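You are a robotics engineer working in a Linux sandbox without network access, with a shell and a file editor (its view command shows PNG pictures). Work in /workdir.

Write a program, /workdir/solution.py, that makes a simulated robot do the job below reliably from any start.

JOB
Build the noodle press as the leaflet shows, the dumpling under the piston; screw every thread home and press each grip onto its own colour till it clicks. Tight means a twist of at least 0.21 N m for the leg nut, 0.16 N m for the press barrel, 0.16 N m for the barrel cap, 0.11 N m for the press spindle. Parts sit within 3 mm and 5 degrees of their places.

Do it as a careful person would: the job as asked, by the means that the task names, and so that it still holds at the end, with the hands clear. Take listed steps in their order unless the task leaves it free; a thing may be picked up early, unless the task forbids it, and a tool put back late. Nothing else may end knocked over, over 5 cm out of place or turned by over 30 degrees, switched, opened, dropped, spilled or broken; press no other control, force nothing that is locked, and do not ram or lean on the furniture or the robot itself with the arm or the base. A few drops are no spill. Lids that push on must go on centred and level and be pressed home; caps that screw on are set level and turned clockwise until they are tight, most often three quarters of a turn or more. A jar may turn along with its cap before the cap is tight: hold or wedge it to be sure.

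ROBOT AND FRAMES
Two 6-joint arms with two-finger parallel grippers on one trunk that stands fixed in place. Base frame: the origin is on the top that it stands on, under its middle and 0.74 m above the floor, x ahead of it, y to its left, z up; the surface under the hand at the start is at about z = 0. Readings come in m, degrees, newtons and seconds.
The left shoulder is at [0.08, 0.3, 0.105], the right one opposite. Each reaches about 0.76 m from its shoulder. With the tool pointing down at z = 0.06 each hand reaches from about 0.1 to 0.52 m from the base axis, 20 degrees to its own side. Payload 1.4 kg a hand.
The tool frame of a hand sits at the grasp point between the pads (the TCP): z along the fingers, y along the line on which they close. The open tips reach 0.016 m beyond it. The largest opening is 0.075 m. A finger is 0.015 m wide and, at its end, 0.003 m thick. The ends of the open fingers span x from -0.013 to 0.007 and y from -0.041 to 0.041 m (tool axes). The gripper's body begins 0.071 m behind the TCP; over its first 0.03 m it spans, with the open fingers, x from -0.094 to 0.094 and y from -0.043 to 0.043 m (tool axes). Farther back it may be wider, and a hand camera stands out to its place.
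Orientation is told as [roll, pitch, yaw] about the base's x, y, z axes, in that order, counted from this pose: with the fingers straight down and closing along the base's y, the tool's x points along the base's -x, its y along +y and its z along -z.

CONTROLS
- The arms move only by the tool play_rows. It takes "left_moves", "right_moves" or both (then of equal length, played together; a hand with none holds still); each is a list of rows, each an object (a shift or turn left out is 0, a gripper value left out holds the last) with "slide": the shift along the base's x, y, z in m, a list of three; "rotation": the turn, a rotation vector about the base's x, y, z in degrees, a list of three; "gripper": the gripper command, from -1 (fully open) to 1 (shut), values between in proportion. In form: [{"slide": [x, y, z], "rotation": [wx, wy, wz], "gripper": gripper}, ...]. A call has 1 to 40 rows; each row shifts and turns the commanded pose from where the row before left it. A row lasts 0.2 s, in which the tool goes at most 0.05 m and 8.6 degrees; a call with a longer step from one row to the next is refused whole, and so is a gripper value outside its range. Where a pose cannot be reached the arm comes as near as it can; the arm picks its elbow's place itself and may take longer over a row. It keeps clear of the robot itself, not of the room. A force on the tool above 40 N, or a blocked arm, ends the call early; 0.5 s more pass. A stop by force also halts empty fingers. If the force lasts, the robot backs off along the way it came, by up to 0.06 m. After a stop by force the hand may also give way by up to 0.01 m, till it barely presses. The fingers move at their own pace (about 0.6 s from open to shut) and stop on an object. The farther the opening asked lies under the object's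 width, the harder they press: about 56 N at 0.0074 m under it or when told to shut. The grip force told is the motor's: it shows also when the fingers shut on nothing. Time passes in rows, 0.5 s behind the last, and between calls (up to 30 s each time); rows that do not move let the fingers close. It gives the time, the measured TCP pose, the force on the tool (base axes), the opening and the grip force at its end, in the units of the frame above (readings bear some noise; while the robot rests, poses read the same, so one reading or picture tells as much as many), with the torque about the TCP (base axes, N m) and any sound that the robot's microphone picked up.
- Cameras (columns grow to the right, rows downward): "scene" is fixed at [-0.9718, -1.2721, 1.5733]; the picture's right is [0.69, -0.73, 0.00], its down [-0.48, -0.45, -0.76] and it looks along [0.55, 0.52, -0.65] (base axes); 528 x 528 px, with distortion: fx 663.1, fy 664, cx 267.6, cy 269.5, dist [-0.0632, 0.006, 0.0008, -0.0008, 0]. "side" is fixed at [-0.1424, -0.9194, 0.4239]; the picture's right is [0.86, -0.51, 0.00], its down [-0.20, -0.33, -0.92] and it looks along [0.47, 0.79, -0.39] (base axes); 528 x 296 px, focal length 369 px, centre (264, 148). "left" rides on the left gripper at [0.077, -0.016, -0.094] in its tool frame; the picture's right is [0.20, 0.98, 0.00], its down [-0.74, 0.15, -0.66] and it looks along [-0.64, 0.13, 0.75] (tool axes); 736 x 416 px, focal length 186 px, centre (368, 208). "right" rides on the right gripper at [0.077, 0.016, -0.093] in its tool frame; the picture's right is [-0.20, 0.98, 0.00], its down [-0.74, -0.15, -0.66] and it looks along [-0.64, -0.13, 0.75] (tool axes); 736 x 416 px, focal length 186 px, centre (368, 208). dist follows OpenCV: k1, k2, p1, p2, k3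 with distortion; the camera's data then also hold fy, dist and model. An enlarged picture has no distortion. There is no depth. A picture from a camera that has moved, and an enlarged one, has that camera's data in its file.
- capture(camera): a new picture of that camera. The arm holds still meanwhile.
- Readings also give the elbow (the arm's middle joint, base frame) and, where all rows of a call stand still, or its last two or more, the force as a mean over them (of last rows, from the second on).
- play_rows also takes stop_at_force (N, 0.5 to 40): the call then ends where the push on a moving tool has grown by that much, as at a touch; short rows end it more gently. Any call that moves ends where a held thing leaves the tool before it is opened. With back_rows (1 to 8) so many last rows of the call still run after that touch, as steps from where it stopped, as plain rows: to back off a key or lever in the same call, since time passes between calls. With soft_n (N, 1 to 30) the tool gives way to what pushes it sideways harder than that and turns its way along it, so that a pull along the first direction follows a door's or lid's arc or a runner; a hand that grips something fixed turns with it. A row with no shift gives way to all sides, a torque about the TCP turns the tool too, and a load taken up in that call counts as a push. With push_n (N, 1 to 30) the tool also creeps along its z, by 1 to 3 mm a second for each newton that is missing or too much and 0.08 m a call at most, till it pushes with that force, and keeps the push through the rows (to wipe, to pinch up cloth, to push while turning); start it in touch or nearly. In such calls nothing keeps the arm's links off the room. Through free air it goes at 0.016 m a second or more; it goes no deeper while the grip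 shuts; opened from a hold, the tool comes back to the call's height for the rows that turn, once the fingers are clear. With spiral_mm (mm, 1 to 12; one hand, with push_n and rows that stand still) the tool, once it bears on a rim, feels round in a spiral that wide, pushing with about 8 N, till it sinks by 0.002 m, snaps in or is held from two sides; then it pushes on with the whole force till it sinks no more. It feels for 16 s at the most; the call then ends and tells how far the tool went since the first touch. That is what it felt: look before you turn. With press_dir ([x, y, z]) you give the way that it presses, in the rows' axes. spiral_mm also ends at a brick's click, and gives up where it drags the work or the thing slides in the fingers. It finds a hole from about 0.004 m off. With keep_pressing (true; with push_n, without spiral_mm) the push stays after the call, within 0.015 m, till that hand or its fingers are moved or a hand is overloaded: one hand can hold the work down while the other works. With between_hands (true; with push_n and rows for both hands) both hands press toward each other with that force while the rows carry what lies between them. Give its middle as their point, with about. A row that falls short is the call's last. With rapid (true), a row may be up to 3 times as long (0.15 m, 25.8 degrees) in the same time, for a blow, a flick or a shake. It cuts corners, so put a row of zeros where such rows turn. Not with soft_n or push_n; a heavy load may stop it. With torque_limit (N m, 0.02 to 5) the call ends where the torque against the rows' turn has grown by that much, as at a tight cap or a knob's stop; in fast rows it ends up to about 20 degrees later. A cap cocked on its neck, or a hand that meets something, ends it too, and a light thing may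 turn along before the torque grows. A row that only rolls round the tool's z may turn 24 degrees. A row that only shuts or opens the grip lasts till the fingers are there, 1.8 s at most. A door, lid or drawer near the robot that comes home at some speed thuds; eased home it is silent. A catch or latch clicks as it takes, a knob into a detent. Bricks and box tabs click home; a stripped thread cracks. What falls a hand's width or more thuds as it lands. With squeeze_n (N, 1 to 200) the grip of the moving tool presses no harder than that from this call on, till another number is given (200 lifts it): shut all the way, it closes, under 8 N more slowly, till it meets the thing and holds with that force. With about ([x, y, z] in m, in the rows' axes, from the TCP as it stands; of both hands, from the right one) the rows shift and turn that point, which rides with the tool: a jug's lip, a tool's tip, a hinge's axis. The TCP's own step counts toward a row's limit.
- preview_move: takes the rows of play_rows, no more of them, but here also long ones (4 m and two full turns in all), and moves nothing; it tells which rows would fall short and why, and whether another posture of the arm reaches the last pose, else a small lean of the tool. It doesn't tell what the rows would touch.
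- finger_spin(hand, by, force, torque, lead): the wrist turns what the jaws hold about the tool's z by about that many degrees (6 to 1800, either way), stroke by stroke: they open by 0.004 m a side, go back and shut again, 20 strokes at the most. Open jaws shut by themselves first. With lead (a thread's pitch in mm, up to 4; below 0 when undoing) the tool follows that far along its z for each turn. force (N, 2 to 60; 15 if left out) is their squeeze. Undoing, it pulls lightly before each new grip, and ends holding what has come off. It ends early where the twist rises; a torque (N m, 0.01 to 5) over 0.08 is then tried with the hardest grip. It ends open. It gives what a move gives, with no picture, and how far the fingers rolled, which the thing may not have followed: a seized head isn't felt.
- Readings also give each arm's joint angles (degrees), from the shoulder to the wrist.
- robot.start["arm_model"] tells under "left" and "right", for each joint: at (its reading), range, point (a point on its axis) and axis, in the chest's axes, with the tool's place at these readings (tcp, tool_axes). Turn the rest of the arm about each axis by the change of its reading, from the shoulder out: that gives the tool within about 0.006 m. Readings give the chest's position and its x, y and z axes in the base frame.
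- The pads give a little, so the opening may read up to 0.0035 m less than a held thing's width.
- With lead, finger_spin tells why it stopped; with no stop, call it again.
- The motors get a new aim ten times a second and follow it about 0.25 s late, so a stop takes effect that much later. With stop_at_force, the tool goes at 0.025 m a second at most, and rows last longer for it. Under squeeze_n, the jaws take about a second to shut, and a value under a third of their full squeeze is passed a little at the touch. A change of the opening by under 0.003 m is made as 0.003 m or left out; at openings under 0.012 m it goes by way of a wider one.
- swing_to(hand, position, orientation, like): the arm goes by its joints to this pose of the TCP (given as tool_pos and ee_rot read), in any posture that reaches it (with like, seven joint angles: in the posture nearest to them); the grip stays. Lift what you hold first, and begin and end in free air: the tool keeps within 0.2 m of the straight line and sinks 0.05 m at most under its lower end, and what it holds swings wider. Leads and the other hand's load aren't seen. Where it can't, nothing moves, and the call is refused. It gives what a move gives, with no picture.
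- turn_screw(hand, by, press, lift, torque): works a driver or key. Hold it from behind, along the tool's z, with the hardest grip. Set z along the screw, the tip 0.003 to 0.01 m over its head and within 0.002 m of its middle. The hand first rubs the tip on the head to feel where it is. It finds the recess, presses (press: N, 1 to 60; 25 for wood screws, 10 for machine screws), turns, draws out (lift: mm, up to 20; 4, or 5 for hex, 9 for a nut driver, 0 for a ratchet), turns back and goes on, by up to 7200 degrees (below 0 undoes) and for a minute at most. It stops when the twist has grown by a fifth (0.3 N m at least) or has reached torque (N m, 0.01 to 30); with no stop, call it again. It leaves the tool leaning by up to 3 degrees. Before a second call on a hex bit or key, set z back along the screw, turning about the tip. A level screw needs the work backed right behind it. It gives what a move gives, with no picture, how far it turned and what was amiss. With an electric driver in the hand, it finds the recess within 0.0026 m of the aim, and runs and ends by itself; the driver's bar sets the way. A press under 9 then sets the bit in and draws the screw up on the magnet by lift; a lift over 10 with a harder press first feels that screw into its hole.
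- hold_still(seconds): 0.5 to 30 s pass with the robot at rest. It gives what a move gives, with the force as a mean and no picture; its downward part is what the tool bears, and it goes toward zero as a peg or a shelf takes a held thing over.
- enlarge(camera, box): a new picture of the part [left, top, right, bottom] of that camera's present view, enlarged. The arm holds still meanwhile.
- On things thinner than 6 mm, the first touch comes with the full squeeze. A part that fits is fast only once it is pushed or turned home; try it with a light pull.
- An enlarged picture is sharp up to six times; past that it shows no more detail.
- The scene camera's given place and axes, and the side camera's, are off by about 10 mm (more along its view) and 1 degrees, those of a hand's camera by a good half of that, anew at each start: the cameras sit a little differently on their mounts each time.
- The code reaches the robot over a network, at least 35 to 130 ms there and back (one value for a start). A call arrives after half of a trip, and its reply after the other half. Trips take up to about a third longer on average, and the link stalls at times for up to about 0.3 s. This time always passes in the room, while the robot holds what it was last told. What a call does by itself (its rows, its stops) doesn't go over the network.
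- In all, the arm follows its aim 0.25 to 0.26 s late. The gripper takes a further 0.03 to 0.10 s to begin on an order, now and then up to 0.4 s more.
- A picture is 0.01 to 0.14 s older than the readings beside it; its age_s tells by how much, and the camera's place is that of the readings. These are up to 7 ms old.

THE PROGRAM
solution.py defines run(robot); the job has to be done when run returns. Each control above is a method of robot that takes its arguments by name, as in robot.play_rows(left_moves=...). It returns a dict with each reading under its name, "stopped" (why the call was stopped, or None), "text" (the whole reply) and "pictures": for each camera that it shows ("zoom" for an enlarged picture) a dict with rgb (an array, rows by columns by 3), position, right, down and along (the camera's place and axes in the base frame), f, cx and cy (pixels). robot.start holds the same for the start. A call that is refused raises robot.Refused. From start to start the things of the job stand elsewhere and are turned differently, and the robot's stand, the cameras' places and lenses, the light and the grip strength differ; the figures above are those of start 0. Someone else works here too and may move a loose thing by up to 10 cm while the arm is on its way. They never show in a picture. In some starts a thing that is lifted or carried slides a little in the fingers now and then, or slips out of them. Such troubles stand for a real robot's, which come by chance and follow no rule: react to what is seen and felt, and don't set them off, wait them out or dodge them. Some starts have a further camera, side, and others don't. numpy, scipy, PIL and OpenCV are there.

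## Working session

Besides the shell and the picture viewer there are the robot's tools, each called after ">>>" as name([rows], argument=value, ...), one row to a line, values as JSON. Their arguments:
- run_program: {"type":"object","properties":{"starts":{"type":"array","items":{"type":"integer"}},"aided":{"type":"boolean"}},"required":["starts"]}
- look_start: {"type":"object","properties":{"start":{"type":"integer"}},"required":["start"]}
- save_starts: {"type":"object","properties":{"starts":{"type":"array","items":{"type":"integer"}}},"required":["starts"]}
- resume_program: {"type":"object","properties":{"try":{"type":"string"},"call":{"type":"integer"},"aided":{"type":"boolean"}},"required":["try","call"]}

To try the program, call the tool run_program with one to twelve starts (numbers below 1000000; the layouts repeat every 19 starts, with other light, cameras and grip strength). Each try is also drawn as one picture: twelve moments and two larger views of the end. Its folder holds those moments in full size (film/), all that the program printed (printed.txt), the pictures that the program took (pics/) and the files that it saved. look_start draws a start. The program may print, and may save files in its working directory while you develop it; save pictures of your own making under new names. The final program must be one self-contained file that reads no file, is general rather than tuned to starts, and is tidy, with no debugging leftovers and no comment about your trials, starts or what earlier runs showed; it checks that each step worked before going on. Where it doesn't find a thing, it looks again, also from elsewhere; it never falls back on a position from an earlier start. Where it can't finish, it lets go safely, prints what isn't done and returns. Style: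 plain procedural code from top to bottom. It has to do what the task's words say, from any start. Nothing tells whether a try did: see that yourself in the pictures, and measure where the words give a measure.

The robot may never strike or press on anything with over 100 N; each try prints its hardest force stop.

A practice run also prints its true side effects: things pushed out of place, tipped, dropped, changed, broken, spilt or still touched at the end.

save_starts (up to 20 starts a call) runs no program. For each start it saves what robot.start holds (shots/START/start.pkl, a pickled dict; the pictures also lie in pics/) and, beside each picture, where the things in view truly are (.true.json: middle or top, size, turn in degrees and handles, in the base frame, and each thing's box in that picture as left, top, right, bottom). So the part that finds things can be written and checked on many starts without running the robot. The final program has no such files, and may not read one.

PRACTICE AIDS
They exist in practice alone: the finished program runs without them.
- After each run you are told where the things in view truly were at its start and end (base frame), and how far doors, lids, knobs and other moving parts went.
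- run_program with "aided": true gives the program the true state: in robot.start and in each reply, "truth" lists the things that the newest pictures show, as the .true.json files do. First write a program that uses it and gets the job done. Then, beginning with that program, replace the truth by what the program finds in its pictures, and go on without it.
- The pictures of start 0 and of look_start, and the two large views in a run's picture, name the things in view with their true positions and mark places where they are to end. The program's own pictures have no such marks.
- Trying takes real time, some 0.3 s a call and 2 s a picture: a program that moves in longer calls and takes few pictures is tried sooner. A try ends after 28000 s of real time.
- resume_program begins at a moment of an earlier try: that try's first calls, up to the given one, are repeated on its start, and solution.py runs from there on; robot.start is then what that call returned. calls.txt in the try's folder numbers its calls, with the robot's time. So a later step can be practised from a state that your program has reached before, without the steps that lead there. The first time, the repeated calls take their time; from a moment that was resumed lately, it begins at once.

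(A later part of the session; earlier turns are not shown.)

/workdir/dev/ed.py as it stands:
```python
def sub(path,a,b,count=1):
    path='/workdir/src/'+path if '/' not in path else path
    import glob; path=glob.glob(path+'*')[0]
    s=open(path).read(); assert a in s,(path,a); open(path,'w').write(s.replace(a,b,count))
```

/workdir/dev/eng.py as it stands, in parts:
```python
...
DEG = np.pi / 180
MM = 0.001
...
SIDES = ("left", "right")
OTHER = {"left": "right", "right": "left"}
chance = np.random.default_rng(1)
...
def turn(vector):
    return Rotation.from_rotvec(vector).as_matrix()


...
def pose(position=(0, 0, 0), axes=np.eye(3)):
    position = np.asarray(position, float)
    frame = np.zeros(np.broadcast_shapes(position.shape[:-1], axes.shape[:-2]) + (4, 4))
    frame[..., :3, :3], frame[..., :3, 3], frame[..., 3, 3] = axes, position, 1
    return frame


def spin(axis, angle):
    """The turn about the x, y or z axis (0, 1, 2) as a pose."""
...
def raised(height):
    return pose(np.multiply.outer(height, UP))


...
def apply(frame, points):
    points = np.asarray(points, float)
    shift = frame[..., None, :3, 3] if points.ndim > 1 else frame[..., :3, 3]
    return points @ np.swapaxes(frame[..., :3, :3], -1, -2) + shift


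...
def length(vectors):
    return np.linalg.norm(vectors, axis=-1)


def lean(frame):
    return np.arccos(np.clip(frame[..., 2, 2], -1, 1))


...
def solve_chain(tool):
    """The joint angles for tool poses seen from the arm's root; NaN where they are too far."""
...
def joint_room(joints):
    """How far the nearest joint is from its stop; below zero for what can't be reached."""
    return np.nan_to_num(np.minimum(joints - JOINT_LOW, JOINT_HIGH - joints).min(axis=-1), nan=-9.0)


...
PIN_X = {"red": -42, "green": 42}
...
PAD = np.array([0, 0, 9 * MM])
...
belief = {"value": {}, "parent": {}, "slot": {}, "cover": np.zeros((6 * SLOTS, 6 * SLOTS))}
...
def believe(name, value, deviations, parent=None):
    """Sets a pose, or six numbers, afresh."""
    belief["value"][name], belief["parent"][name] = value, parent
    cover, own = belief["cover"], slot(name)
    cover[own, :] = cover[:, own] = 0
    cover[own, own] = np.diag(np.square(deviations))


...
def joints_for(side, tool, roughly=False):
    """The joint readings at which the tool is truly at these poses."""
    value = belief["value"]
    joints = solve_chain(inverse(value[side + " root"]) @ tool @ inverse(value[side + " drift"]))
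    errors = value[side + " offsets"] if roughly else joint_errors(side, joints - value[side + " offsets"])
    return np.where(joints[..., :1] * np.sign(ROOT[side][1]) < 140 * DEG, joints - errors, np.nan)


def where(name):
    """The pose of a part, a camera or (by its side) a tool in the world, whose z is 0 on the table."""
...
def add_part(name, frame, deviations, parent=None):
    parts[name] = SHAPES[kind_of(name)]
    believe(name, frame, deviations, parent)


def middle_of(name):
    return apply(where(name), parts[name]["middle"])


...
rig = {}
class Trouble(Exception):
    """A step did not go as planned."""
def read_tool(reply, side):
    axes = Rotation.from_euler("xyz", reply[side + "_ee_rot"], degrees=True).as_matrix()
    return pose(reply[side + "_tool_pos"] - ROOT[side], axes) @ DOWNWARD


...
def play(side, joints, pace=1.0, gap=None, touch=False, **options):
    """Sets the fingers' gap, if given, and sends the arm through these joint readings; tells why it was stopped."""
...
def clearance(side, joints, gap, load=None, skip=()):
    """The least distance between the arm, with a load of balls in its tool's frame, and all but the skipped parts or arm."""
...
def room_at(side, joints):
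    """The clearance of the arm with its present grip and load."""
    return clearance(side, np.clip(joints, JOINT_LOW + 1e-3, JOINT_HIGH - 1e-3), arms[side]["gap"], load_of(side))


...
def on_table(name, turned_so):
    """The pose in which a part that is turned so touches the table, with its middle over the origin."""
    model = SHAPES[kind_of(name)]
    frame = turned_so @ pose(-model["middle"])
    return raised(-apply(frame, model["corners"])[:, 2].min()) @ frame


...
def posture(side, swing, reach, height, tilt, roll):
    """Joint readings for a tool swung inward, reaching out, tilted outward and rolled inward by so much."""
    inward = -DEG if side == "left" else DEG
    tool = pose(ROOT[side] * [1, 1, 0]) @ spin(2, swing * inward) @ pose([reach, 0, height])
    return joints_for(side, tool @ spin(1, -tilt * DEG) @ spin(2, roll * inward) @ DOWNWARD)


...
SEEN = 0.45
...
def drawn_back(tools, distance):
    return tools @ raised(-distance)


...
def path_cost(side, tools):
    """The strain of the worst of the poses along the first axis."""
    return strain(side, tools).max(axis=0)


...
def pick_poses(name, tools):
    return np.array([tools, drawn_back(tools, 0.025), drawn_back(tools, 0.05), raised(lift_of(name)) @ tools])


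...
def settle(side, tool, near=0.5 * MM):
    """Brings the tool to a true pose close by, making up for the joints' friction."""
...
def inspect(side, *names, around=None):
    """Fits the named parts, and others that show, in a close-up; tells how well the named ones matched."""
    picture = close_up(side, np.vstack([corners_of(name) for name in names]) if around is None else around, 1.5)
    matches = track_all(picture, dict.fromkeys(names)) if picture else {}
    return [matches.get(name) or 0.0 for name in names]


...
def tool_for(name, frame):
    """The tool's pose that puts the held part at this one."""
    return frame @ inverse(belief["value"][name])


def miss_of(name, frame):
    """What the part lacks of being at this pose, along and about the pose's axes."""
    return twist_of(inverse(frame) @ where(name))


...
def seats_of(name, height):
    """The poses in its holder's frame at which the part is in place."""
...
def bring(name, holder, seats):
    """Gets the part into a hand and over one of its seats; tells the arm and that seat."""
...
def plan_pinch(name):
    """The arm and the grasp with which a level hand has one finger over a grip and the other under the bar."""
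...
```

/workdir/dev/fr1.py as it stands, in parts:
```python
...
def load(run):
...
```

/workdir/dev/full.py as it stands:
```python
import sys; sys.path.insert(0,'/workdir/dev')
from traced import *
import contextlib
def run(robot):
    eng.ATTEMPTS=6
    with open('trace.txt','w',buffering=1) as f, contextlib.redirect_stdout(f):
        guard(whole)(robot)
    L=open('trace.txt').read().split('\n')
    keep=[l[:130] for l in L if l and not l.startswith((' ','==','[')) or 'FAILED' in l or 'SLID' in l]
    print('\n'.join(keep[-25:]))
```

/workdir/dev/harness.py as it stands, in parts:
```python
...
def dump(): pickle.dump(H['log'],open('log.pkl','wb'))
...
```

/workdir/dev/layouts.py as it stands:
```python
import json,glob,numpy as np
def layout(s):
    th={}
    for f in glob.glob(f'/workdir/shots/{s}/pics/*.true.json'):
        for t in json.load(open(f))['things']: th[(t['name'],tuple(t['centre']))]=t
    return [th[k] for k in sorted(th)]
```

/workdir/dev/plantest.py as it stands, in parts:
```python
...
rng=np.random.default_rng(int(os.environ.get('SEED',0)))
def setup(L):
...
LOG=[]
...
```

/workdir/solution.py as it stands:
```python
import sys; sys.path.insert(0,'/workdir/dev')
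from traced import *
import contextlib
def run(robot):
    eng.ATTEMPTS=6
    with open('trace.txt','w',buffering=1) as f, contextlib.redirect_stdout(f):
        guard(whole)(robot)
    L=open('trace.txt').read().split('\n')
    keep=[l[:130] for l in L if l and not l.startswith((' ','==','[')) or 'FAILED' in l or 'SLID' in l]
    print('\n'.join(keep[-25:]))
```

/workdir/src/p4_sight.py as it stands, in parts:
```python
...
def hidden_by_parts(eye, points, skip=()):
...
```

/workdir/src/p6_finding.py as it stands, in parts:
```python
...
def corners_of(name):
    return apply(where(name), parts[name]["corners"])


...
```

```bash
cd /workdir/dev; cat > /tmp/a.py <<'E'
import sys,glob; sys.path.insert(0,'/workdir/dev')
from eng import *
import pickle
np.set_printoptions(precision=1,suppress=True,linewidth=200)
out=[]
for f in sorted(glob.glob('/workdir/runs/0[6-9]*/log.pkl')):
    try: L=pickle.load(open(f,'rb'))
    except Exception: continue
    last={}
    for n,c,k,d in L:
        for s in SIDES:
            if c=='play_rows' and s+'_moves' in k and s in last and not d['stopped'] and len(k[s+'_moves'])>3:
                T=last[s]; js=[solve_chain(T)/DEG]
                for r in k[s+'_moves']:
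                    T=pose(T[:3,3]+r.get('slide',[0,0,0]),turn(np.array(r.get('rotation',[0,0,0]))*DEG)@T[:3,:3]); js.append(solve_chain(T)/DEG)
                js=np.array(js); R=read_tool(d,s)
                out.append((f.split('/')[-2],n,bool(k.get('rapid')),np.abs(np.diff(js,axis=0)).max(0),length((R-T)[:3,3])*1000,solve_chain(R)/DEG,solve_chain(R)/DEG-js[-1],length(d[s+'_wrist_force']),'torque_limit' in k))
            if s+'_tool_pos' in d: last[s]=read_tool(d,s)
pickle.dump(out,open('/tmp/o.pkl','wb'))
R=[o for o in out if o[2] and not o[8]]
print(len(R))
sp=np.array([o[3][3] for o in R]); m=np.array([o[4] for o in R])
for a,b in((0,4),(4,8),(8,12),(12,15),(15,18),(18,25),(25,99)):
    k=(sp>=a)&(sp<b); print(a,b,k.sum(),np.percentile(m[k],[50,90,100]) if k.any() else '')
for o in sorted(R,key=lambda o:-o[4])[:12]: print(*o[:2],o[3],'%.0f'%o[4],o[5],o[6],'%.0f'%o[7])
R=[o for o in out if not o[2]]
print(len(R))
sp=np.array([o[3][3] for o in R]); m=np.array([o[4] for o in R])
for a,b in((0,4),(4,8),(8,12),(12,15),(15,18),(18,25),(25,99)):
    k=(sp>=a)&(sp<b); print(a,b,k.sum(),np.nanpercentile(m[k],[50,90,100]) if k.any() else '')
for o in sorted(R,key=lambda o:-np.nan_to_num(o[4]))[:25]: print(*o[:2],o[3],'%.0f'%o[4],o[5],o[6],'%.0f'%o[7])
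E
python /tmp/a.py
```

```text
429
0 4 261 [2.5 4.5 8. ]
4 8 87 [3.3 5.3 9.3]
8 12 55 [ 3.5  6.1 19.1]
12 15 10 [ 2.7  4.3 10.5]
15 18 2 [4.7 5.1 5.2]
18 25 4 [ 4.1 24.3 32. ]
25 99 9 [5.  6.  6.7]
095_start13 500 [ 2.3  8.9 15.2 18.3 10.3 20.8] 32 [-22.3  37.2 -36.3 -12.9  26.7  83. ] [-0.3  0.2 -1.4 -6.   2.6 -0.1] 3
065_start2 859 [ 1.7  5.6  4.3  8.4  5.9 18.1] 19 [ 50.6  -1.8   4.6 -10.7  34.9  71.1] [-0.1  0.2 -0.5 -2.6  5.  -2.2] 7
095_start10 323 [ 2.7  6.4  8.8 11.2  5.3 18.1] 16 [  3.7  13.3  -0.2 -15.5   7.1 108.4] [-0.1  1.  -1.3  1.1  5.7 -0.8] 6
066_start3 574 [ 5.3  8.5 10.4 12.9  8.3 12.5] 10 [16.2  7.3  1.9 -9.4  9.2 79. ] [-0.6  1.5 -2.1  0.   2.6  0.7] 4
065_start2 1042 [11.2  7.4  6.1  7.9 19.5  2.7] 9 [ 39.6  -1.9  -3.5 -10.7  30.2 -14.7] [-0.7  0.3  0.1  0.1 -2.  -0.6] 4
095_start10 807 [11.9  4.   1.8  4.3 21.   5.1] 8 [-22.2   1.4 -10.2  -8.   31.7  -6.4] [-0.1  0.3 -0.5 -0.4 -2.7 -1.6] 5
066_start3 727 [ 1.5  4.2  2.9  6.3  5.3 16.5] 8 [ 3.   3.4 -0.  -8.2 28.9 74.1] [-0.5  0.1  0.2 -2.1 -0.2 -1.4] 4
095_start10 871 [11.3  3.6  1.7  3.  20.   4.9] 8 [-16.2  -7.7  -2.  -14.   16.7 -24.8] [-0.1 -0.2 -0.2 -0.9 -2.4 -1.5] 2
066_start3 482 [ 2.7  3.   2.8  1.5  0.4 19.1] 8 [  7.1  -6.9  23.4 -14.1   1.3 109.8] [-0.1  2.5 -1.8 -0.2 -0.  -2.4] 3
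066_start3 395 [ 1.2  1.4  2.   2.3  2.5 19.5] 8 [ 13.1  23.2 -12.6  -9.3   7.1  90.2] [-0.2  2.9 -3.6  1.6 -0.8 -2.3] 4
066_start3 938 [10.2  3.9  3.3  4.  19.9  3.6] 7 [ -0.5  -1.2  -5.9 -10.5  13.2 -43.7] [ 0.4 -0.6  1.7 -2.5 -1.  -3.8] 3
066_start3 730 [ 4.1  6.2  6.6 10.5 12.3 23.3] 7 [ 3.4  2.8  0.3 -8.2 31.4 73.5] [ 1.6  2.2 -2.4  0.4 -1.3 -3.3] 4
5721
0 4 4880 [  3.1   5.9 353. ]
4 8 715 [  3.7   6.4 295.2]
8 12 98 [ 4.6  7.6 50.7]
12 15 11 [2.9 4.9 8.8]
15 18 9 [ 3.4  9.6 22.3]
18 25 5 [ 7.5 10.8 12.6]
25 99 3 [  3.1 157.1 195.7]
065_start2 1461 [4.4 3.2 1.8 1.8 1.8 2. ] 353 [ -0.5 -42.   69.2 -66.9  51.2  17.3] [ 92.  -73.1  43.7 -38.4  13.6  43.2] 3
065_start2 1465 [4.  4.7 6.4 4.1 2.7 5.8] 295 [ 43.9  43.4 -30.4 -18.1  35.2 117.1] [ 52.4  59.3 -94.   50.4 -31.4  93.7] 2
065_start2 1297 [11.6  3.2  1.6  5.6  5.6  8. ] 210 [ 40.3 -59.7  70.8 -67.6  16.9   9.6] [116.2  -8.5  17.7 -62.9 -20.9 -50. ] 2
065_start2 1298 [ 61.9  41.    5.   36.5  47.2 290.8] 196 [ 40.  -60.2  70.8 -67.5  17.2   9.6] [-132.8  -89.6   20.8  -66.2   40.2 -116.5] 1
065_start2 1296 [4.9 4.3 2.3 1.2 2.6 1.1] 142 [ 41.4 -59.5  70.8 -67.7  16.8   9.3] [ 40.5 -34.7  17.8  -8.5  -7.5   7.1] 1
063_start1 259 [9.1 2.6 0.7 1.  2.6 4.3] 83 [ 93.4 -39.4  69.5 -82.  -53.7  -7.6] [-12.5  -4.4   3.3 -14.9  -7.6  24.4] 26
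065_start2 1547 [0. 0. 0. 0. 0. 0.] 73 [ 50.4 -73.3  82.2 -85.6   6.2  -0.6] [ -0.1  -6.1  16.7 -10.5   0.    0. ] 2
065_start2 1275 [0. 0. 0. 0. 0. 0.] 62 [ 50.7 -68.9  71.2 -83.1   3.9  -0.4] [-0.  -4.3 11.5 -3.9  0.3 -0. ] 4
065_start2 1451 [0. 0. 0. 0. 0. 0.] 61 [ 30.9 -55.2  57.4 -66.   37.   13.9] [-0.2 -4.9 15.  -9.9  0.2  0. ] 2
065_start2 1383 [0. 0. 0. 0. 0. 0.] 61 [ 49.5 -65.9  65.3 -75.9   6.1  -0.2] [ 0.2 -6.1 14.6 -8.2 -0.1 -0. ] 1
065_start2 1546 [0. 0. 0. 0. 0. 0.] 60 [ 50.5 -67.2  65.5 -75.2   6.1  -0.6] [ 0.4 -6.5 14.5 -7.9 -0.4 -0. ] 1
065_start2 1452 [0. 0. 0. 0. 0. 0.] 60 [ 30.9 -57.7  73.3 -82.2  37.7  14. ] [  0.   -2.5  15.9 -16.2   0.7   0.1] 16
063_start1 258 [8.4 0.9 0.3 1.8 2.5 2. ] 53 [ 32.1 -47.1  63.8 -73.6 -28.2  -0.3] [  4.7   0.1  -0.7  12.6 -15.1   4.8] 11
063_start1 260 [ 2.5  1.4  3.4 10.9  4.4  9.6] 51 [ 93.3 -39.8  69.2 -80.5 -54.5  -7.8] [  9.4  -0.3  -7.4  22.6   1.5 -24.2] 18
065_start2 1391 [11.8  7.8  1.2  4.8 14.6  0.5] 49 [ 41.6 -68.6  74.9 -77.   15.1   0.7] [ 20.5  13.8  -1.5   1.  -24.6   2.1] 2
063_start1 263 [3.9 1.3 0.9 1.5 9.  1.6] 48 [ 68.4 -40.7  72.5 -93.9  19.4   5.8] [ -0.1  10.4   0.1 -10.8  13.6  -8.2] 2
065_start2 1282 [5.  1.5 1.5 6.8 6.6 3.1] 44 [ 40.5 -60.5  70.8 -68.2  16.9   9.1] [ 6.4  3.9  2.6  1.9 -8.2 -0.8] 2
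093_start11 377 [0.1 0.2 0.6 1.7 1.2 0.7] 43 [ 13.6  -6.   26.6 -35.5  27.4  46.2] [-0.9 -0.1 -3.5 13.9 -8.1  6.4] 15
063_start1 262 [0.9 1.  0.9 0.8 5.9 1.1] 42 [ 85.6 -45.6  68.2 -78.5 -40.    6.7] [ -0.6   0.6   0.5   3.  -11.3   3.7] 12
074_start6 448 [ 6.9  2.3  2.7 10.2  7.  10.8] 42 [ 80.6 -39.1  65.  -69.8 -43.6 -36.9] [-19.7  -6.1   7.6 -28.3  20.   30.3] 3
093_start11 371 [2.3 0.4 0.4 0.4 3.3 0.4] 40 [ 27.6  -5.6  24.7 -33.2   3.5  34.9] [ 0.5 -0.3  1.1 -9.2  5.8 -1.7] 25
065_start2 1393 [4.3 9.  1.2 3.2 6.3 2.1] 38 [ 41.6 -68.6  74.9 -76.5  15.1   0.7] [-11.  -16.6   3.1   3.2  24.7   7.4] 2
065_start2 1466 [ 1.7  6.3 11.6  9.7  2.5 10.2] 37 [ 46.8   4.7  39.1 -84.8  33.3  53.9] [-2.   0.7 -0.5  0.  -7.5  1.4] 24
074_start6 396 [4.8 0.8 4.2 7.3 0.7 5.3] 32 [-37.8 -40.8  63.2 -31.8  25.2  65.1] [  6.8   0.4   6.6 -11.6  -1.3  -8. ] 2
065_start2 1459 [5.3 7.  1.6 2.  4.  0.6] 32 [ 30.1 -55.5  74.8 -86.7  36.9  13.6] [12.5 17.1 -4.5 -6.5 -8.7  1.1] 13
```

```bash
cd /workdir; PYTHONPATH=dev python - <<'E'
from ed import sub
sub('p7','''def crowding(side, paths, gap, skip=()):
    """What each path (the poses along the first axis) costs for lack of room; infinite where the arm would touch."""
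    room = clearance(side, joints_for(side, paths), gap, skip=[OTHER[side], *skip])
    return np.where(room.min(axis=0) > 0.7 * MM, np.exp(-room.min(axis=0) / (1.5 * MM)) + np.exp(-room[-1] / (8 * MM)), np.inf)
''','''def screening(side, paths):
    """What each path (the poses along the first axis) costs because a grip on the spindle blocks the camera's view."""
    sight = apply(paths, np.linspace(belief["value"][side + " camera"][:3, 3], PAD, 13)[:8])
    grips = np.reshape([middle_of(name) for name in parts if belief["parent"][name] == "spindle"], (-1, 3))
    return 1.5 * (length(sight[..., None, :] - grips) < 0.02).any(axis=(0, 2, 3))


def crowding(side, paths, gap, skip=()):
    """What each path costs for lack of room; infinite where the arm would touch."""
    room = clearance(side, joints_for(side, paths), gap, skip=[OTHER[side], *skip])
    cost = np.exp(-room.min(axis=0) / (1.5 * MM)) + np.exp(-room[-1] / (8 * MM)) + screening(side, paths)
    return np.where(room.min(axis=0) > 0.7 * MM, cost, np.inf)
''')
sub('p7','''    costs = path_cost(side, places) + rig["unrest"] * chance.random(len(goals))''','''    costs = path_cost(side, places) + screening(side, places) + rig["unrest"] * chance.random(len(goals))''')
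sub('p9','''        stopped = play(side, joints, 2.4, gap=gap, squeeze_n=200)
''','''        tilting = abs(lean(here) - lean(plan["grasp"])) > 10 * DEG
        stopped = play(side, joints, 0.8 if tilting else 2.4, gap=gap, squeeze_n=200)
''')
sub('p9','''    if stopped:
        raise Trouble("the hand could not get round it")
    miss = miss_of(side, start)
    if abs(miss[2]) > 1.5 * MM or length(miss[:2]) > 3 * MM:
        settle(side, start, 1.5 * MM)
''','''    miss = miss_of(side, start)
    if not stopped and (abs(miss[2]) > 1.5 * MM or length(miss[:2]) > 3 * MM):
        settle(side, start, 1.5 * MM)
    if stopped or length(miss_of(side, start)[:3]) > 7 * MM:
        raise Trouble("the hand could not get round it")
''')
sub('p5','''        ends = ends[joint_room(ends) > DEG]
        rooms = room_at(side, np.linspace(joints, ends, 7)[1:])
        worth = np.where(rooms.min(axis=0) > min(room, 3 * MM) - MM, rooms[-1] + 2 * rooms.min(axis=0), -1)
''','''        ends, turns = ends[joint_room(ends) > DEG], length(twists[joint_room(ends) > DEG, 3:])
        rooms = room_at(side, np.linspace(joints, ends, 8)[1:])
        worth = np.where(rooms.min(axis=0) > min(room, 3 * MM) - MM, rooms[-1] + 2 * rooms.min(axis=0) - 0.02 * turns, -1)
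''')
E
python dev/build.py; cat dev/build.py; cat dev/plantest.py | head -60
```

```text
2670 lines
import glob, sys
src=''.join(open(f).read() for f in sorted(glob.glob('/workdir/src/p*.py')))
open('/workdir/dev/eng.py','w').write(src)
if 'final' in sys.argv: open('/workdir/solution.py','w').write(src)
print(src.count('\n'),'lines')
import sys; sys.path.insert(0,'/workdir/dev')
from harness import *
from layouts import layout
import copy
rng=np.random.default_rng(int(os.environ.get('SEED',0)))
def setup(L):
    belief.update({"value": {}, "parent": {}, "slot": {}, "cover": np.zeros((6 * SLOTS, 6 * SLOTS))}); parts.clear()
    rig.update({"floor": 0.0, "unrest": 0.0, "done": [], "mat": np.zeros((0, 3)), "misses": {}, "last seen": {}, "last rest": {}})
    for side in SIDES:
        doubt_arm(side); arms[side].update(gap=.03,slack=np.zeros(6),joints=np.zeros(6)); note_joints(side,posture(side,-60,.22,.24,22,0))
    add_part("pole", pose(-ROOT["left"]), FIXED, "left root")
    for number, side in enumerate(SIDES, 1): add_part(f"mount {number}", raised(-ROOT[side][2]), FIXED, side + " root")
    for n,T in truth_poses(layout(L)).items(): add_part(n,T,FIXED)
    add_part('leaflet',pose([.56,where('base')[1,3],0]),FIXED)
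    sp=where('spindle')[:3,3]; far=max((where('leg %d'%k)[:3,3] for k in (1,2,3)),key=lambda p:length(p-sp)); u=(far-sp)*[1,1,0]/length((far-sp)[:2])
    add_part('rack',pose((sp+u*.081)*[1,1,0])@spin(2,np.arctan2(u[1],u[0])-np.pi/2),FIXED)
    for n in ('spindle','leg 1','leg 2','leg 3'): attach(n,'rack')
def body_room(side,tools,gap):
    fr=true_chain(side,joints_for(side,tools)); hb=moved_balls(fr[:,6],hand_balls(gap)); r=9
    for link,balls in((0,ARM_BALLS[0]),(1,ARM_BALLS[1][:3])):
        b=moved_balls(fr[:,link],balls); r=min(r,(length(hb[:,:,None,:3]-b[:,None,:,:3])-hb[:,:,None,3]-b[:,None,:,3]).min())
    return r
eng.permitted=lambda side,tools,gap: room_from_robot(side,joints_for(side,tools),hand_balls(gap)).min()>0
LOG=[]
def take(name,plan):
    plan.setdefault("placing",-1)
    LOG.append('%s c%.1f/%.1f t%.0f'%(plan['side'][0],plan['cost'],plan['placing'],lean(where(name)@plan['grasp']@DOWNWARD)/DEG))
    s=plan['side']; arms[s]['joints']=joints_for(s,where(name)@plan['grasp']); arms[s]['gap']=plan['width']; attach(name,s)
def hover(side,name,goals,rise,sweep=0.):
    w=reachable_goals(side,name,goals,rise,sweep)
    if not len(w): raise Trouble('hover')
    arms[side]['joints']=posture(side,-60,.22,.24,22,0); return w[0]
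def set_down(side,name,frames):
    f=frames[hover(side,name,frames,.02)]; believe(name,come_to_rest(name,f),FIXED); LOG.append('down %.0f'%(lean(f)/DEG))
eng.take,eng.hover,eng.set_down=take,hover,set_down; eng.look_at_fit=lambda *a:None; eng.look_from_elsewhere=lambda *a:1
def drop(name,tip,a,b):
    for _ in range(200):
        p=(a+(b-a)*rng.uniform(0,1.1)+rng.normal(size=3)*.04)*[1,1,0]
        f=pose(p)@spin(2,rng.uniform(0,7))@on_table(name,spin(0,tip*DEG))
        pts=apply(f,np.vstack([parts[name]['corners'],np.vstack(parts[name]['edges'])[:,:3]]))
        if all(distance_to(m,apply(inverse(where(o)),pts)).min()>.001 for o,m in parts.items() if o!=name) and length(p[:2]-where('base')[:2,3])>.1: return f
def build(L,falls):
    setup(L); res=[]
    for name,holder,h in STEPS:
        if name not in parts: print('missing',name); add_part(name,pose([.3,0.6,0]),FIXED)
        seats=seats_of(name,h); home=where(name); seat=seats[0]
        for tip in ([None] if not falls or name not in os.environ.get('ONLY',name) else [t for t in TIPS[kind_of(name)] if not(t==180 and name in('dish','plate'))]):
            f=home if tip is None else drop(name,tip,home[:3,3],where('base')[:3,3])
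            if f is None: continue
            believe(name,f,FIXED) if tip is not None or belief['parent'][name]!='rack' else 0; LOG.clear(); t=time.time()
            for s in SIDES: arms[s]['joints']=posture(s,-60,.22,.24,22,0)
            try: side,seat=bring(name,holder,seats); ok=True
            except Trouble as e: ok=False; LOG.append(str(e))
            gap=min(distance_to(m,apply(inverse(where(o))@f,parts[name]['corners'])).min() for o,m in parts.items() if o!=name)
            if not ok or len(LOG)>1 or 'v' in sys.argv: print(L,name,tip,'OK' if ok else 'FAIL',f[:2,3].round(2),'gap %.0f'%(gap/MM),'%.0fs'%(time.time()-t),LOG,flush=True)
        believe(name,seat,FIXED,holder); rig['done'].append(name)
if __name__=='__main__':
    for L in sys.argv[2].split(','): build(int(L),sys.argv[1]=='falls')
```

```bash
cd /workdir/dev; cat > griptest.py <<'E'
from plantest import *
def shown(side,tool,name,frame):
    eye=(tool@belief['value'][side+' camera'])[:3,3]
    pts=apply(frame,np.vstack(parts[name]['edges'])[::3,:3])
    return np.mean(~hidden_by_parts(eye,pts,skip=[name]))
for L in map(int,sys.argv[1].split(',')):
    for rep in range(3):
        setup(L)
        for name,holder,h in STEPS:
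            if name not in parts: add_part(name,pose([.3,0.45,0])@on_table(name,spin(0,90*DEG)),FIXED)
            seats=seats_of(name,h); seat=seats[rng.integers(len(seats))]
            if 'grip' in name:
                LOG.clear(); t=time.time()
                for s in SIDES: arms[s]['joints']=posture(s,-60,.22,.24,22,0)
                try:
                    side,seat=bring(name,holder,seats); v=[shown(side,tool_for(name,where(holder)@seat@raised(z)),name,where(holder)@seat@raised(z)) for z in (.03,.01)]
                except Trouble as e: v=[0]; LOG.append(str(e))
                believe(name,seat@raised(.0025),FIXED,holder)
                try:
                    side,g=plan_pinch(name); w=[shown(side,drawn_back(where(name)@g,b),name,where(name)) for b in (.05,.03)]
                except Trouble as e: w=[0]
                if min(v+w)<.7 or len(LOG)>1: print(L,name,np.round(v,2),np.round(w,2),LOG,'%.0fs'%(time.time()-t),flush=True)
            believe(name,seat,FIXED,holder); rig['done'].append(name)
E
(timeout 560 python griptest.py 0,1,2,3,4,5,6,7,8 > /tmp/g1.txt 2>&1 &) ; timeout 560 python griptest.py 9,10,11,12,13,14,15,16,17,18 > /tmp/g2.txt 2>&1; cat /tmp/g1.txt /tmp/g2.txt
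```

```text
2 red grip [1.   0.88] [0.73 0.65] ['r c1.4/0.4 t15'] 0s
3 red grip [1.  0.9] [0.92 0.94] ['r c3.6/1.0 t45', 'down 90', 'r c0.7/0.1 t30'] 5s
3 green grip [1.  0.9] [0.9 0.9] ['l c2.2/1.5 t37', 'down 0', 'r c0.3/0.2 t45'] 1s
3 red grip [1.  0.9] [0.9 0.9] ['r c3.6/1.0 t45', 'down 90', 'r c0.9/0.4 t8'] 4s
3 green grip [1.  0.9] [0.9 0.9] ['l c2.0/1.3 t37', 'down 0', 'r c0.4/0.2 t45'] 1s
3 red grip [1.  0.9] [0.9 0.9] ['r c3.9/1.3 t45', 'down 81', 'r c0.6/0.2 t15'] 5s
3 green grip [1.  0.9] [0.9  0.92] ['l c1.7/1.4 t8', 'down 81', 'r c0.7/0.4 t8'] 1s
4 red grip [1.   0.88] [0.92 0.92] ['r c2.5/1.3 t15', 'down 99', 'r c0.6/0.1 t30'] 1s
4 red grip [1.   0.88] [0.92 0.9 ] ['r c2.2/1.0 t15', 'down 99', 'r c0.5/0.1 t23'] 1s
4 green grip [1.  0.9] [0.92 0.88] ['l c1.4/0.6 t30', 'down 81', 'r c0.6/0.2 t15'] 1s
4 red grip [1.   0.88] [0.9  0.92] ['r c2.0/0.7 t15', 'down 99', 'r c0.5/0.2 t15'] 1s
4 green grip [1.   0.92] [0.92 0.92] ['l c1.1/0.4 t15', 'down 81', 'r c2.4/0.8 t27'] 1s
5 green grip [1.  0.9] [0.92 0.9 ] ['l c1.1/0.3 t15', 'down 81', 'r c1.1/0.3 t15'] 1s
5 green grip [1.  0.9] [0.92 0.92] ['l c1.4/0.6 t30', 'down 81', 'r c0.7/0.2 t15'] 1s
5 green grip [1.  0.9] [0.92 0.9 ] ['l c1.7/1.4 t8', 'down 81', 'r c0.7/0.4 t8'] 1s
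7 red grip [1.  0.9] [0.82 0.88] ['r c1.7/1.5 t15', 'down 90', 'l c1.0/0.1 t30'] 2s
7 green grip [1.   0.94] [0.9  0.88] ['l c1.6/1.4 t0', 'down 90', 'l c1.0/0.6 t15'] 1s
7 red grip [1.   0.78] [0.71 0.65] ['r c1.5/1.0 t0', 'down 90', 'l c1.2/0.8 t8'] 2s
7 green grip [1.   0.94] [0.9 0.9] ['l c1.0/0.9 t0', 'down 90', 'l c0.8/0.1 t30'] 2s
9 green grip [1.  0.9] [0.9 0.9] ['l c1.2/0.4 t15', 'down 81', 'r c0.7/0.1 t30'] 1s
9 red grip [1.   0.88] [0.35 0.18] ['r c0.8/0.2 t15'] 0s
9 green grip [1.  0.9] [0.9 0.9] ['l c1.2/0.4 t15', 'down 81', 'r c0.7/0.1 t30'] 1s
9 green grip [1.  0.9] [0.9 0.9] ['l c2.0/1.3 t37', 'down 0', 'r c0.3/0.2 t45'] 1s
10 red grip [1.  0.9] [0.9 0.9] ['r c2.9/1.1 t30', 'down 90', 'l c1.0/0.4 t8'] 3s
10 red grip [1.   0.88] [0.9  0.88] ['r c2.8/1.0 t30', 'down 90', 'l c1.7/0.2 t22'] 1s
10 red grip [1.  0.9] [0.9 0.9] ['r c3.3/1.5 t30', 'down 99', 'l c0.7/0.3 t15'] 1s
11 green grip [1.  0.9] [0.92 0.9 ] ['l c1.7/1.4 t8', 'down 81', 'r c0.6/0.3 t8'] 1s
11 red grip [1.   0.63] [0.33 0.2 ] ['r c0.7/0.3 t15'] 0s
11 green grip [1.  0.9] [0.92 0.92] ['l c1.4/1.2 t0', 'down 90', 'r c0.8/0.3 t15'] 1s
11 green grip [1.  0.9] [0.9 0.9] ['l c2.0/1.3 t37', 'down 0', 'r c0.4/0.3 t45'] 1s
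12 green grip [1.   0.94] [0.9  0.92] ['l c1.4/0.9 t23', 'down 81', 'r c0.9/0.4 t8'] 2s
12 green grip [1.  0.9] [0.9 0.9] ['l c2.3/1.6 t37', 'down 0', 'r c0.4/0.3 t45'] 1s
13 red grip [1.   0.41] [0.71 0.65] ['l c1.9/1.1 t17'] 1s
14 red grip [1.  0.9] [0.9 0.9] ['r c2.2/1.6 t37', 'down 0', 'l c0.4/0.3 t45'] 1s
14 red grip [1.  0.9] [0.9 0.9] ['r c1.8/1.3 t37', 'down 0', 'l c0.6/0.3 t45'] 1s
14 green grip [1.   0.94] [0.86 0.51] ['l c2.0/1.1 t8'] 1s
14 red grip [1.  0.9] [0.9  0.88] ['r c1.4/1.2 t0', 'down 90', 'l c0.8/0.3 t15'] 1s
15 red grip [1.  0.9] [0.9 0.9] ['r c1.1/0.9 t0', 'down 90', 'l c1.1/0.6 t8'] 2s
15 red grip [1.  0.9] [0.9 0.9] ['r c1.4/1.1 t0', 'down 90', 'l c0.8/0.3 t15'] 2s
15 red grip [1.  0.9] [0.88 0.86] ['r c1.8/0.9 t30', 'down 90', 'l c1.0/0.3 t8'] 5s
16 red grip [1.   0.88] [0.71 0.65] ['r c1.1/0.7 t8', 'down 99', 'r c0.6/0.2 t23'] 2s
16 green grip [1.   0.92] [0.9 0.9] ['l c2.0/1.3 t37', 'down 0', 'r c0.6/0.3 t45'] 1s
16 green grip [1.  0.9] [0.9  0.92] ['l c1.1/0.4 t15', 'down 81', 'r c0.9/0.1 t30'] 1s
16 green grip [1.  0.9] [0.94 0.92] ['l c1.9/1.2 t37', 'down 0', 'r c0.5/0.2 t45'] 1s
17 red grip [1.  0.9] [0.9  0.88] ['r c2.2/1.0 t15', 'down 90', 'r c0.6/0.2 t15'] 1s
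17 green grip [1.  0.9] [0.9 0.9] ['l c1.9/1.5 t15', 'down 81', 'r c0.6/0.3 t8'] 1s
17 red grip [1.  0.9] [0.9 0.9] ['r c2.2/1.0 t15', 'down 90', 'r c0.6/0.2 t15'] 1s
17 green grip [1.   0.92] [0.92 0.92] ['l c2.3/1.6 t37', 'down 0', 'r c0.4/0.3 t45'] 1s
17 red grip [1.  0.9] [0.9 0.9] ['r c2.0/0.8 t15', 'down 90', 'r c0.8/0.1 t30'] 1s
17 green grip [1.   0.88] [0.9 0.9] ['l c1.0/0.8 t0', 'down 90', 'r c2.6/1.3 t0'] 1s
18 red grip [1.   0.88] [0.73 0.65] ['r c0.8/0.2 t23'] 0s
18 green grip [1.   0.94] [0.43 0.76] ['l c1.7/0.9 t30'] 0s
```

```bash
cd /workdir; PYTHONPATH=dev python - <<'E'
from ed import sub
sub('p7','''    """What each path (the poses along the first axis) costs because a grip on the spindle blocks the camera's view."""
    sight = apply(paths, np.linspace(belief["value"][side + " camera"][:3, 3], PAD, 13)[:8])
    grips = np.reshape([middle_of(name) for name in parts if belief["parent"][name] == "spindle"], (-1, 3))
    return 1.5 * (length(sight[..., None, :] - grips) < 0.02).any(axis=(0, 2, 3))
''','''    """What each path (the poses along the first axis) costs because the spindle's other pin blocks the camera's view."""
    if "spindle" not in rig["done"]:
        return 0.0
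    sight = apply(paths, np.linspace(belief["value"][side + " camera"][:3, 3], 2 * PAD, 15)[:10])
    pins = apply(where("spindle"), [(x * MM, 0, 0.075) for x in PIN_X.values()])
    return 1.5 * (length(sight[..., None, :] - pins) < 0.022).any(axis=(0, 2, 3))
''')
E
python dev/build.py; cd dev; sed -i 's/<.7 or len(LOG)>1/<.7 or len(LOG)>3/' griptest.py; (timeout 560 python griptest.py 0,1,2,3,4,5,6,7,8 > /tmp/g1.txt 2>&1 &) ; timeout 560 python griptest.py 9,10,11,12,13,14,15,16,17,18 > /tmp/g2.txt 2>&1; sleep 5; cat /tmp/g1.txt /tmp/g2.txt
```

```text
2672 lines
7 red grip [1.   0.78] [0.71 0.65] ['r c1.5/1.0 t0', 'down 90', 'l c1.2/0.8 t8'] 2s
9 red grip [1.   0.88] [0.35 0.18] ['r c0.8/0.2 t15'] 0s
11 red grip [1.   0.88] [0.35 0.18] ['r c0.7/0.3 t15'] 0s
13 red grip [1.   0.84] [0.69 0.67] ['l c2.1/1.3 t17'] 1s
14 green grip [1.   0.94] [0.86 0.51] ['l c2.0/1.1 t8'] 1s
15 green grip [1.  0.9] [0.06 0.  ] ['l c0.8/0.1 t30'] 0s
16 red grip [1.   0.88] [0.69 0.69] ['r c1.1/0.7 t8', 'down 99', 'r c1.0/0.4 t30'] 2s
18 green grip [1.   0.94] [0.43 0.76] ['l c1.7/0.9 t30'] 0s
```

```bash
cd /workdir/dev; cat > /tmp/p.py <<'E'
import sys; sys.path.insert(0,'/workdir/dev')
from plantest import *
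def shown(side,tool,name,frame):
    eye=(tool@belief['value'][side+' camera'])[:3,3]
    pts=apply(frame,np.vstack(parts[name]['edges'])[::3,:3])
    return np.mean(~hidden_by_parts(eye,pts,skip=[name]))
for L in (9,11,15,18,3):
    setup(L)
    for name,holder,h in STEPS:
        if name not in parts: add_part(name,pose([.3,0.45,0])@on_table(name,spin(0,90*DEG)),FIXED)
        seats=seats_of(name,h); believe(name,seats[0],FIXED,holder); rig['done'].append(name)
    print('layout',L,where('base')[:2,3])
    for yaw in range(0,360,15):
        believe('spindle',raised(.006)@spin(2,yaw*DEG),FIXED,'cap'); name='green grip'
        ways = spin(2, np.arange(0, 360, 7.5) * DEG)[:, None] @ spin(0, np.array([90, -90]) * DEG)
        grasps = (raised(10 * MM) @ ways @ pose(-PAD / 2)).reshape(-1, 4, 4)
        paths = pick_poses(name, where(name) @ grasps)[:3]
        costs = np.array([path_cost(side, paths) + crowding(side, paths, PINCH_GAP) for side in SIDES])
        sc=np.array([screening(side,paths) for side in SIDES])
        a,w=np.unravel_index(costs.argmin(),costs.shape)
        v=[shown(SIDES[a],drawn_back(where(name)@grasps[w],b),name,where(name)) for b in (.05,.03)]
        if min(v)<.7 or sc[a,w]: print(yaw,np.isfinite(costs).sum(),'%.1f'%costs.min(),sc[a,w],'%.1f'%np.where(sc>0,np.inf,costs).min(),np.round(v,2))
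E
python /tmp/p.py
```

```text
layout 9 [ 0.369 -0.254]
240 16 3.6 1.5 7.8 [0.9 0.9]
255 18 3.8 1.5 7.3 [0.78 0.39]
270 23 4.4 1.5 6.8 [0. 0.]
285 25 3.8 1.5 6.4 [0.06 0.  ]
layout 11 [ 0.365 -0.27 ]
165 15 3.7 1.5 8.1 [0.78 0.39]
180 19 4.0 1.5 7.6 [0. 0.]
195 23 4.1 1.5 7.1 [0.06 0.  ]
210 26 3.7 1.5 6.7 [0.59 0.33]
layout 15 [0.335 0.25 ]
60 26 4.3 1.5 5.4 [0.61 0.31]
75 24 4.9 1.5 5.8 [0.04 0.  ]
90 20 4.5 1.5 6.2 [0. 0.]
105 18 4.1 1.5 6.6 [0.76 0.39]
layout 18 [ 0.214 -0.101]
180 3 3.3 1.5 inf [0.61 0.31]
195 2 4.3 1.5 inf [0.27 0.49]
210 3 4.2 1.5 inf [0. 0.]
225 5 3.8 1.5 inf [0.76 0.39]
layout 3 [ 0.344 -0.236]
75 18 4.0 1.5 6.3 [0.78 0.39]
90 20 4.2 1.5 5.9 [0. 0.]
105 24 4.7 1.5 5.5 [0.06 0.  ]
120 26 4.1 1.5 5.1 [0.59 0.33]
```

```bash
cd /workdir; PYTHONPATH=dev python - <<'E'
from ed import sub
sub('pa','''    for back in (0.03, 0.0):
        if min(inspect(side, "spindle", name)) < SEEN - 0.1:
''','''    grips = [other for other in parts if belief["parent"][other] == "spindle"]
    for back in (0.03, 0.0):
        if max(inspect(side, "spindle", *grips, around=corners_of("spindle" if back else name))) < SEEN:
''')
E
python dev/build.py; grep -n "def close_up" -A22 src/p6_finding.py; grep -n "^\[133[0-9]\]\|^\[134[0-9]\]" runs/095_start13/matches.txt | cut -c1-200
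```

```text
2673 lines
24:def close_up(side, points, margin=1.25):
25-    """An enlarged picture that holds these world points; None where they are out of view."""
26-    seen = apply(inverse(where(side + " camera")), points)
27-    pixels = np.clip(pixels_of(WIDE, seen[seen[:, 2] > 0.02]), -40, WIDE["size"] + 40)
28-    if not inside(WIDE, pixels).any():
29-        return None
30-    low, high = pixels.min(axis=0), pixels.max(axis=0)
31-    half = WIDE["size"] / 2 * np.clip(margin * ((high - low) / WIDE["size"]).max(), 1 / 6, 0.9)
32-    centre = np.clip((low + high) / 2, half, WIDE["size"] - half)
33-    box = [int(value) for value in np.r_[centre - half, centre + half]]
34-    return prepare(side, order("enlarge", camera=side, box=box)["pictures"]["zoom"])
35-
36-
37-def corners_of(name):
38-    return apply(where(name), parts[name]["corners"])
39-
40-
41-def ground_under(side, f, centre, pixels, height=0.0):
42-    """Where the rays through these pixels meet a level plane; far away for those that don't."""
43-    camera = where(side + " camera")
44-    rays = np.concatenate([(pixels - centre) / f, np.ones(pixels.shape[:-1] + (1,))], axis=-1) @ camera[:3, :3].T
45-    return camera[:3, 3] + rays * (camera[2, 3] - height) / np.maximum(-rays[..., 2:], 0.05)
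46-
225:[1335] spindle 0.56 green grip 0.94 red grip 0.95
226:[1339] spindle 0.79 green grip 0.71 cap 0.76 red grip 0.97 leaflet 0.96
227:[1341] spindle 1.00 red grip 0.96 cap 0.65 leaflet 0.98 rack 0.39
228:[1342] red grip 1.00
229:[1346] spindle 0.78 green grip 0.83 nut 3 0.14 rack 0.84
230:[1348] spindle 0.95 green grip 0.81 nut 3 0.29 rack 0.42
```

```bash
cd /workdir; PYTHONPATH=dev python - <<'E'
from ed import sub
sub('pa','''inspect(side, "spindle", *grips, around=corners_of("spindle" if back else name))''','''inspect(side, "spindle", *grips)''')
E
python dev/build.py; cp dev/full.py solution.py
```

```text
2673 lines
```

>>> run_program(starts=[15,11], aided=true)

```text
start 15: the program ran to its end; ended at 1798 s after 1172 calls; force stops 0; side effects: none; picture: runs/096_start15/film.png
truly, at the start (base frame, m): press base middle [0.335, 0.25, 0.018], turned -90.0 degrees; noodle dish middle [0.171, 0.58, 0.014], turned -158.0 degrees; press leg middle [0.487, 0.092, 0.054], turned -89.0 degrees; press leg middle [0.488, 0.042, 0.054], turned -89.0 degrees; press leg middle [0.489, -0.008, 0.054], turned -89.0 degrees; press top plate middle [0.345, 0.47, 0.009], turned -90.0 degrees; noodle die middle [0.341, -0.018, 0.008], turned 161.0 degrees; rice dumpling middle [0.226, 0.403, 0.018], turned -22.0 degrees; press piston middle [0.174, 0.179, 0.015], turned -65.0 degrees; leg nut middle [0.287, 0.053, 0.007], turned 158.0 degrees; leg nut middle [0.47, 0.231, 0.007], turned -160.0 degrees; press barrel middle [0.424, 0.656, 0.039], turned 137.0 degrees; barrel cap middle [0.069, -0.126, 0.014], turned -13.0 degrees; press spindle middle [0.491, -0.068, 0.046], turned 1.0 degrees; red spindle grip middle [0.331, -0.198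, 0.011], turned -123.0 degrees; green spindle grip middle [0.117, 0.003, 0.011], turned 35.0 degrees
truly, at the end (base frame, m): press base middle [0.335, 0.25, 0.018], turned -90.0 degrees; noodle dish middle [0.335, 0.248, 0.028], turned 87.0 degrees; press leg middle [0.295, 0.181, 0.062], turned -121.0 degrees; press leg middle [0.415, 0.25, 0.062], turned -92.0 degrees; press leg middle [0.295, 0.32, 0.062], turned -60.0 degrees; press top plate middle [0.355, 0.251, 0.092], turned -90.0 degrees; noodle die middle [0.336, 0.251, 0.101], turned -169.0 degrees; rice dumpling middle [0.335, 0.251, 0.115], turned -39.0 degrees; press piston middle [0.335, 0.25, 0.148], turned 28.0 degrees; leg nut middle [0.415, 0.25, 0.101], turned -165.0 degrees; leg nut middle [0.295, 0.32, 0.101], turned 118.0 degrees; press barrel middle [0.335, 0.25, 0.133], turned 99.0 degrees; barrel cap middle [0.335, 0.25, 0.176], turned 122.0 degrees; press spindle middle [0.335, 0.25, 0.208], turned 14.0 degrees; red spindle grip middle [0.295, 0.24, 0.243], turned 152.0 degrees; green spindle grip middle [0.376, 0.261, 0.243], turned 179.0 degrees
   [109 t135] SLID dish 0.79 [ 0.6  2.8  4.4  1.2 -5.   2.7]
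leg 2: something is in the hand's way
piston: it slipped out of the hand
   [792 t1211] SLID spindle 0.73 [ 3.1 -0.6  1.1 -5.8 -1.7 -3.7]
spindle: it slipped out of the hand
green grip: it slipped out of the hand
The press is built.

start 11: the program ran to its end; ended at 910 s after 584 calls; force stops 0; side effects: np barrel is still touched; picture: runs/096_start11/film.png
truly, at the start (base frame, m): press base middle [0.365, -0.27, 0.018], turned 178.0 degrees; noodle dish middle [0.146, 0.163, 0.014], turned -179.0 degrees; press leg middle [0.474, -0.433, 0.054], turned -110.0 degrees; press leg middle [0.457, -0.48, 0.054], turned -110.0 degrees; press leg middle [0.44, -0.528, 0.054], turned -110.0 degrees; press top plate middle [0.316, -0.014, 0.009], turned -88.0 degrees; noodle die middle [0.146, -0.131, 0.008], turned -150.0 degrees; rice dumpling middle [0.499, -0.094, 0.018], turned 168.0 degrees; press piston middle [0.207, -0.332, 0.015], turned 112.0 degrees; leg nut middle [0.201, -0.203, 0.007], turned 9.0 degrees; leg nut middle [0.272, -0.568, 0.007], turned -146.0 degrees; leg nut middle [0.238, -0.51, 0.007], turned -97.0 degrees; press barrel middle [0.407, 0.195, 0.039], turned 148.0 degrees; barrel cap middle [0.316, -0.484, 0.014], turned -44.0 degrees; press spindle middle [0.42, -0.584, 0.046], turned -20.0 degrees; red spindle grip middle [0.127, -0.588, 0.011], turned -117.0 degrees
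truly, at the end (base frame, m): press base middle [0.365, -0.27, 0.018], turned 178.0 degrees; noodle dish middle [0.367, -0.27, 0.028], turned 49.0 degrees; press leg middle [0.363, -0.35, 0.062], turned -95.0 degrees; press leg middle [0.436, -0.231, 0.062], turned -62.0 degrees; press leg middle [0.298, -0.228, 0.062], turned -33.0 degrees; press top plate middle [0.365, -0.289, 0.092], turned 179.0 degrees; noodle die middle [0.366, -0.269, 0.101], turned 120.0 degrees; rice dumpling middle [0.499, -0.094, 0.018], turned 168.0 degrees; press piston middle [0.207, -0.332, 0.015], turned 112.0 degrees; leg nut middle [0.363, -0.35, 0.101], turned -87.0 degrees; leg nut middle [0.298, -0.228, 0.101], turned -100.0 degrees; leg nut middle [0.436, -0.231, 0.101], turned -71.0 degrees; press barrel middle [0.403, 0.19, 0.059], turned 148.0 degrees; barrel cap middle [0.316, -0.484, 0.014], turned -44.0 degrees; press spindle middle [0.42, -0.584, 0.046], turned -20.0 degrees; red spindle grip middle [0.127, -0.588, 0.011], turned -117.0 degrees
  r = _umath_linalg.det(a, signature=signature)
numpy.linalg.LinAlgError: SVD did not converge
barrel: SVD did not converge
Traceback (most recent call last):
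numpy.linalg.LinAlgError: SVD did not converge
barrel: SVD did not converge
Traceback (most recent call last):
numpy.linalg.LinAlgError: SVD did not converge
barrel: SVD did not converge
Traceback (most recent call last):
numpy.linalg.LinAlgError: SVD did not converge
barrel: SVD did not converge
Traceback (most recent call last):
numpy.linalg.LinAlgError: SVD did not converge
barrel: SVD did not converge
[584 t910] FAILED barrel []
Traceback (most recent call last):
numpy.linalg.LinAlgError: SVD did not converge
leaving: SVD did not converge
Traceback (most recent call last):
numpy.linalg.LinAlgError: SVD did not converge
leaving: SVD did not converge
Traceback (most recent call last):
numpy.linalg.LinAlgError: SVD did not converge
leaving: SVD did not converge
Not done: barrel, dumpling, piston, cap, spindle, red grip, green grip
```

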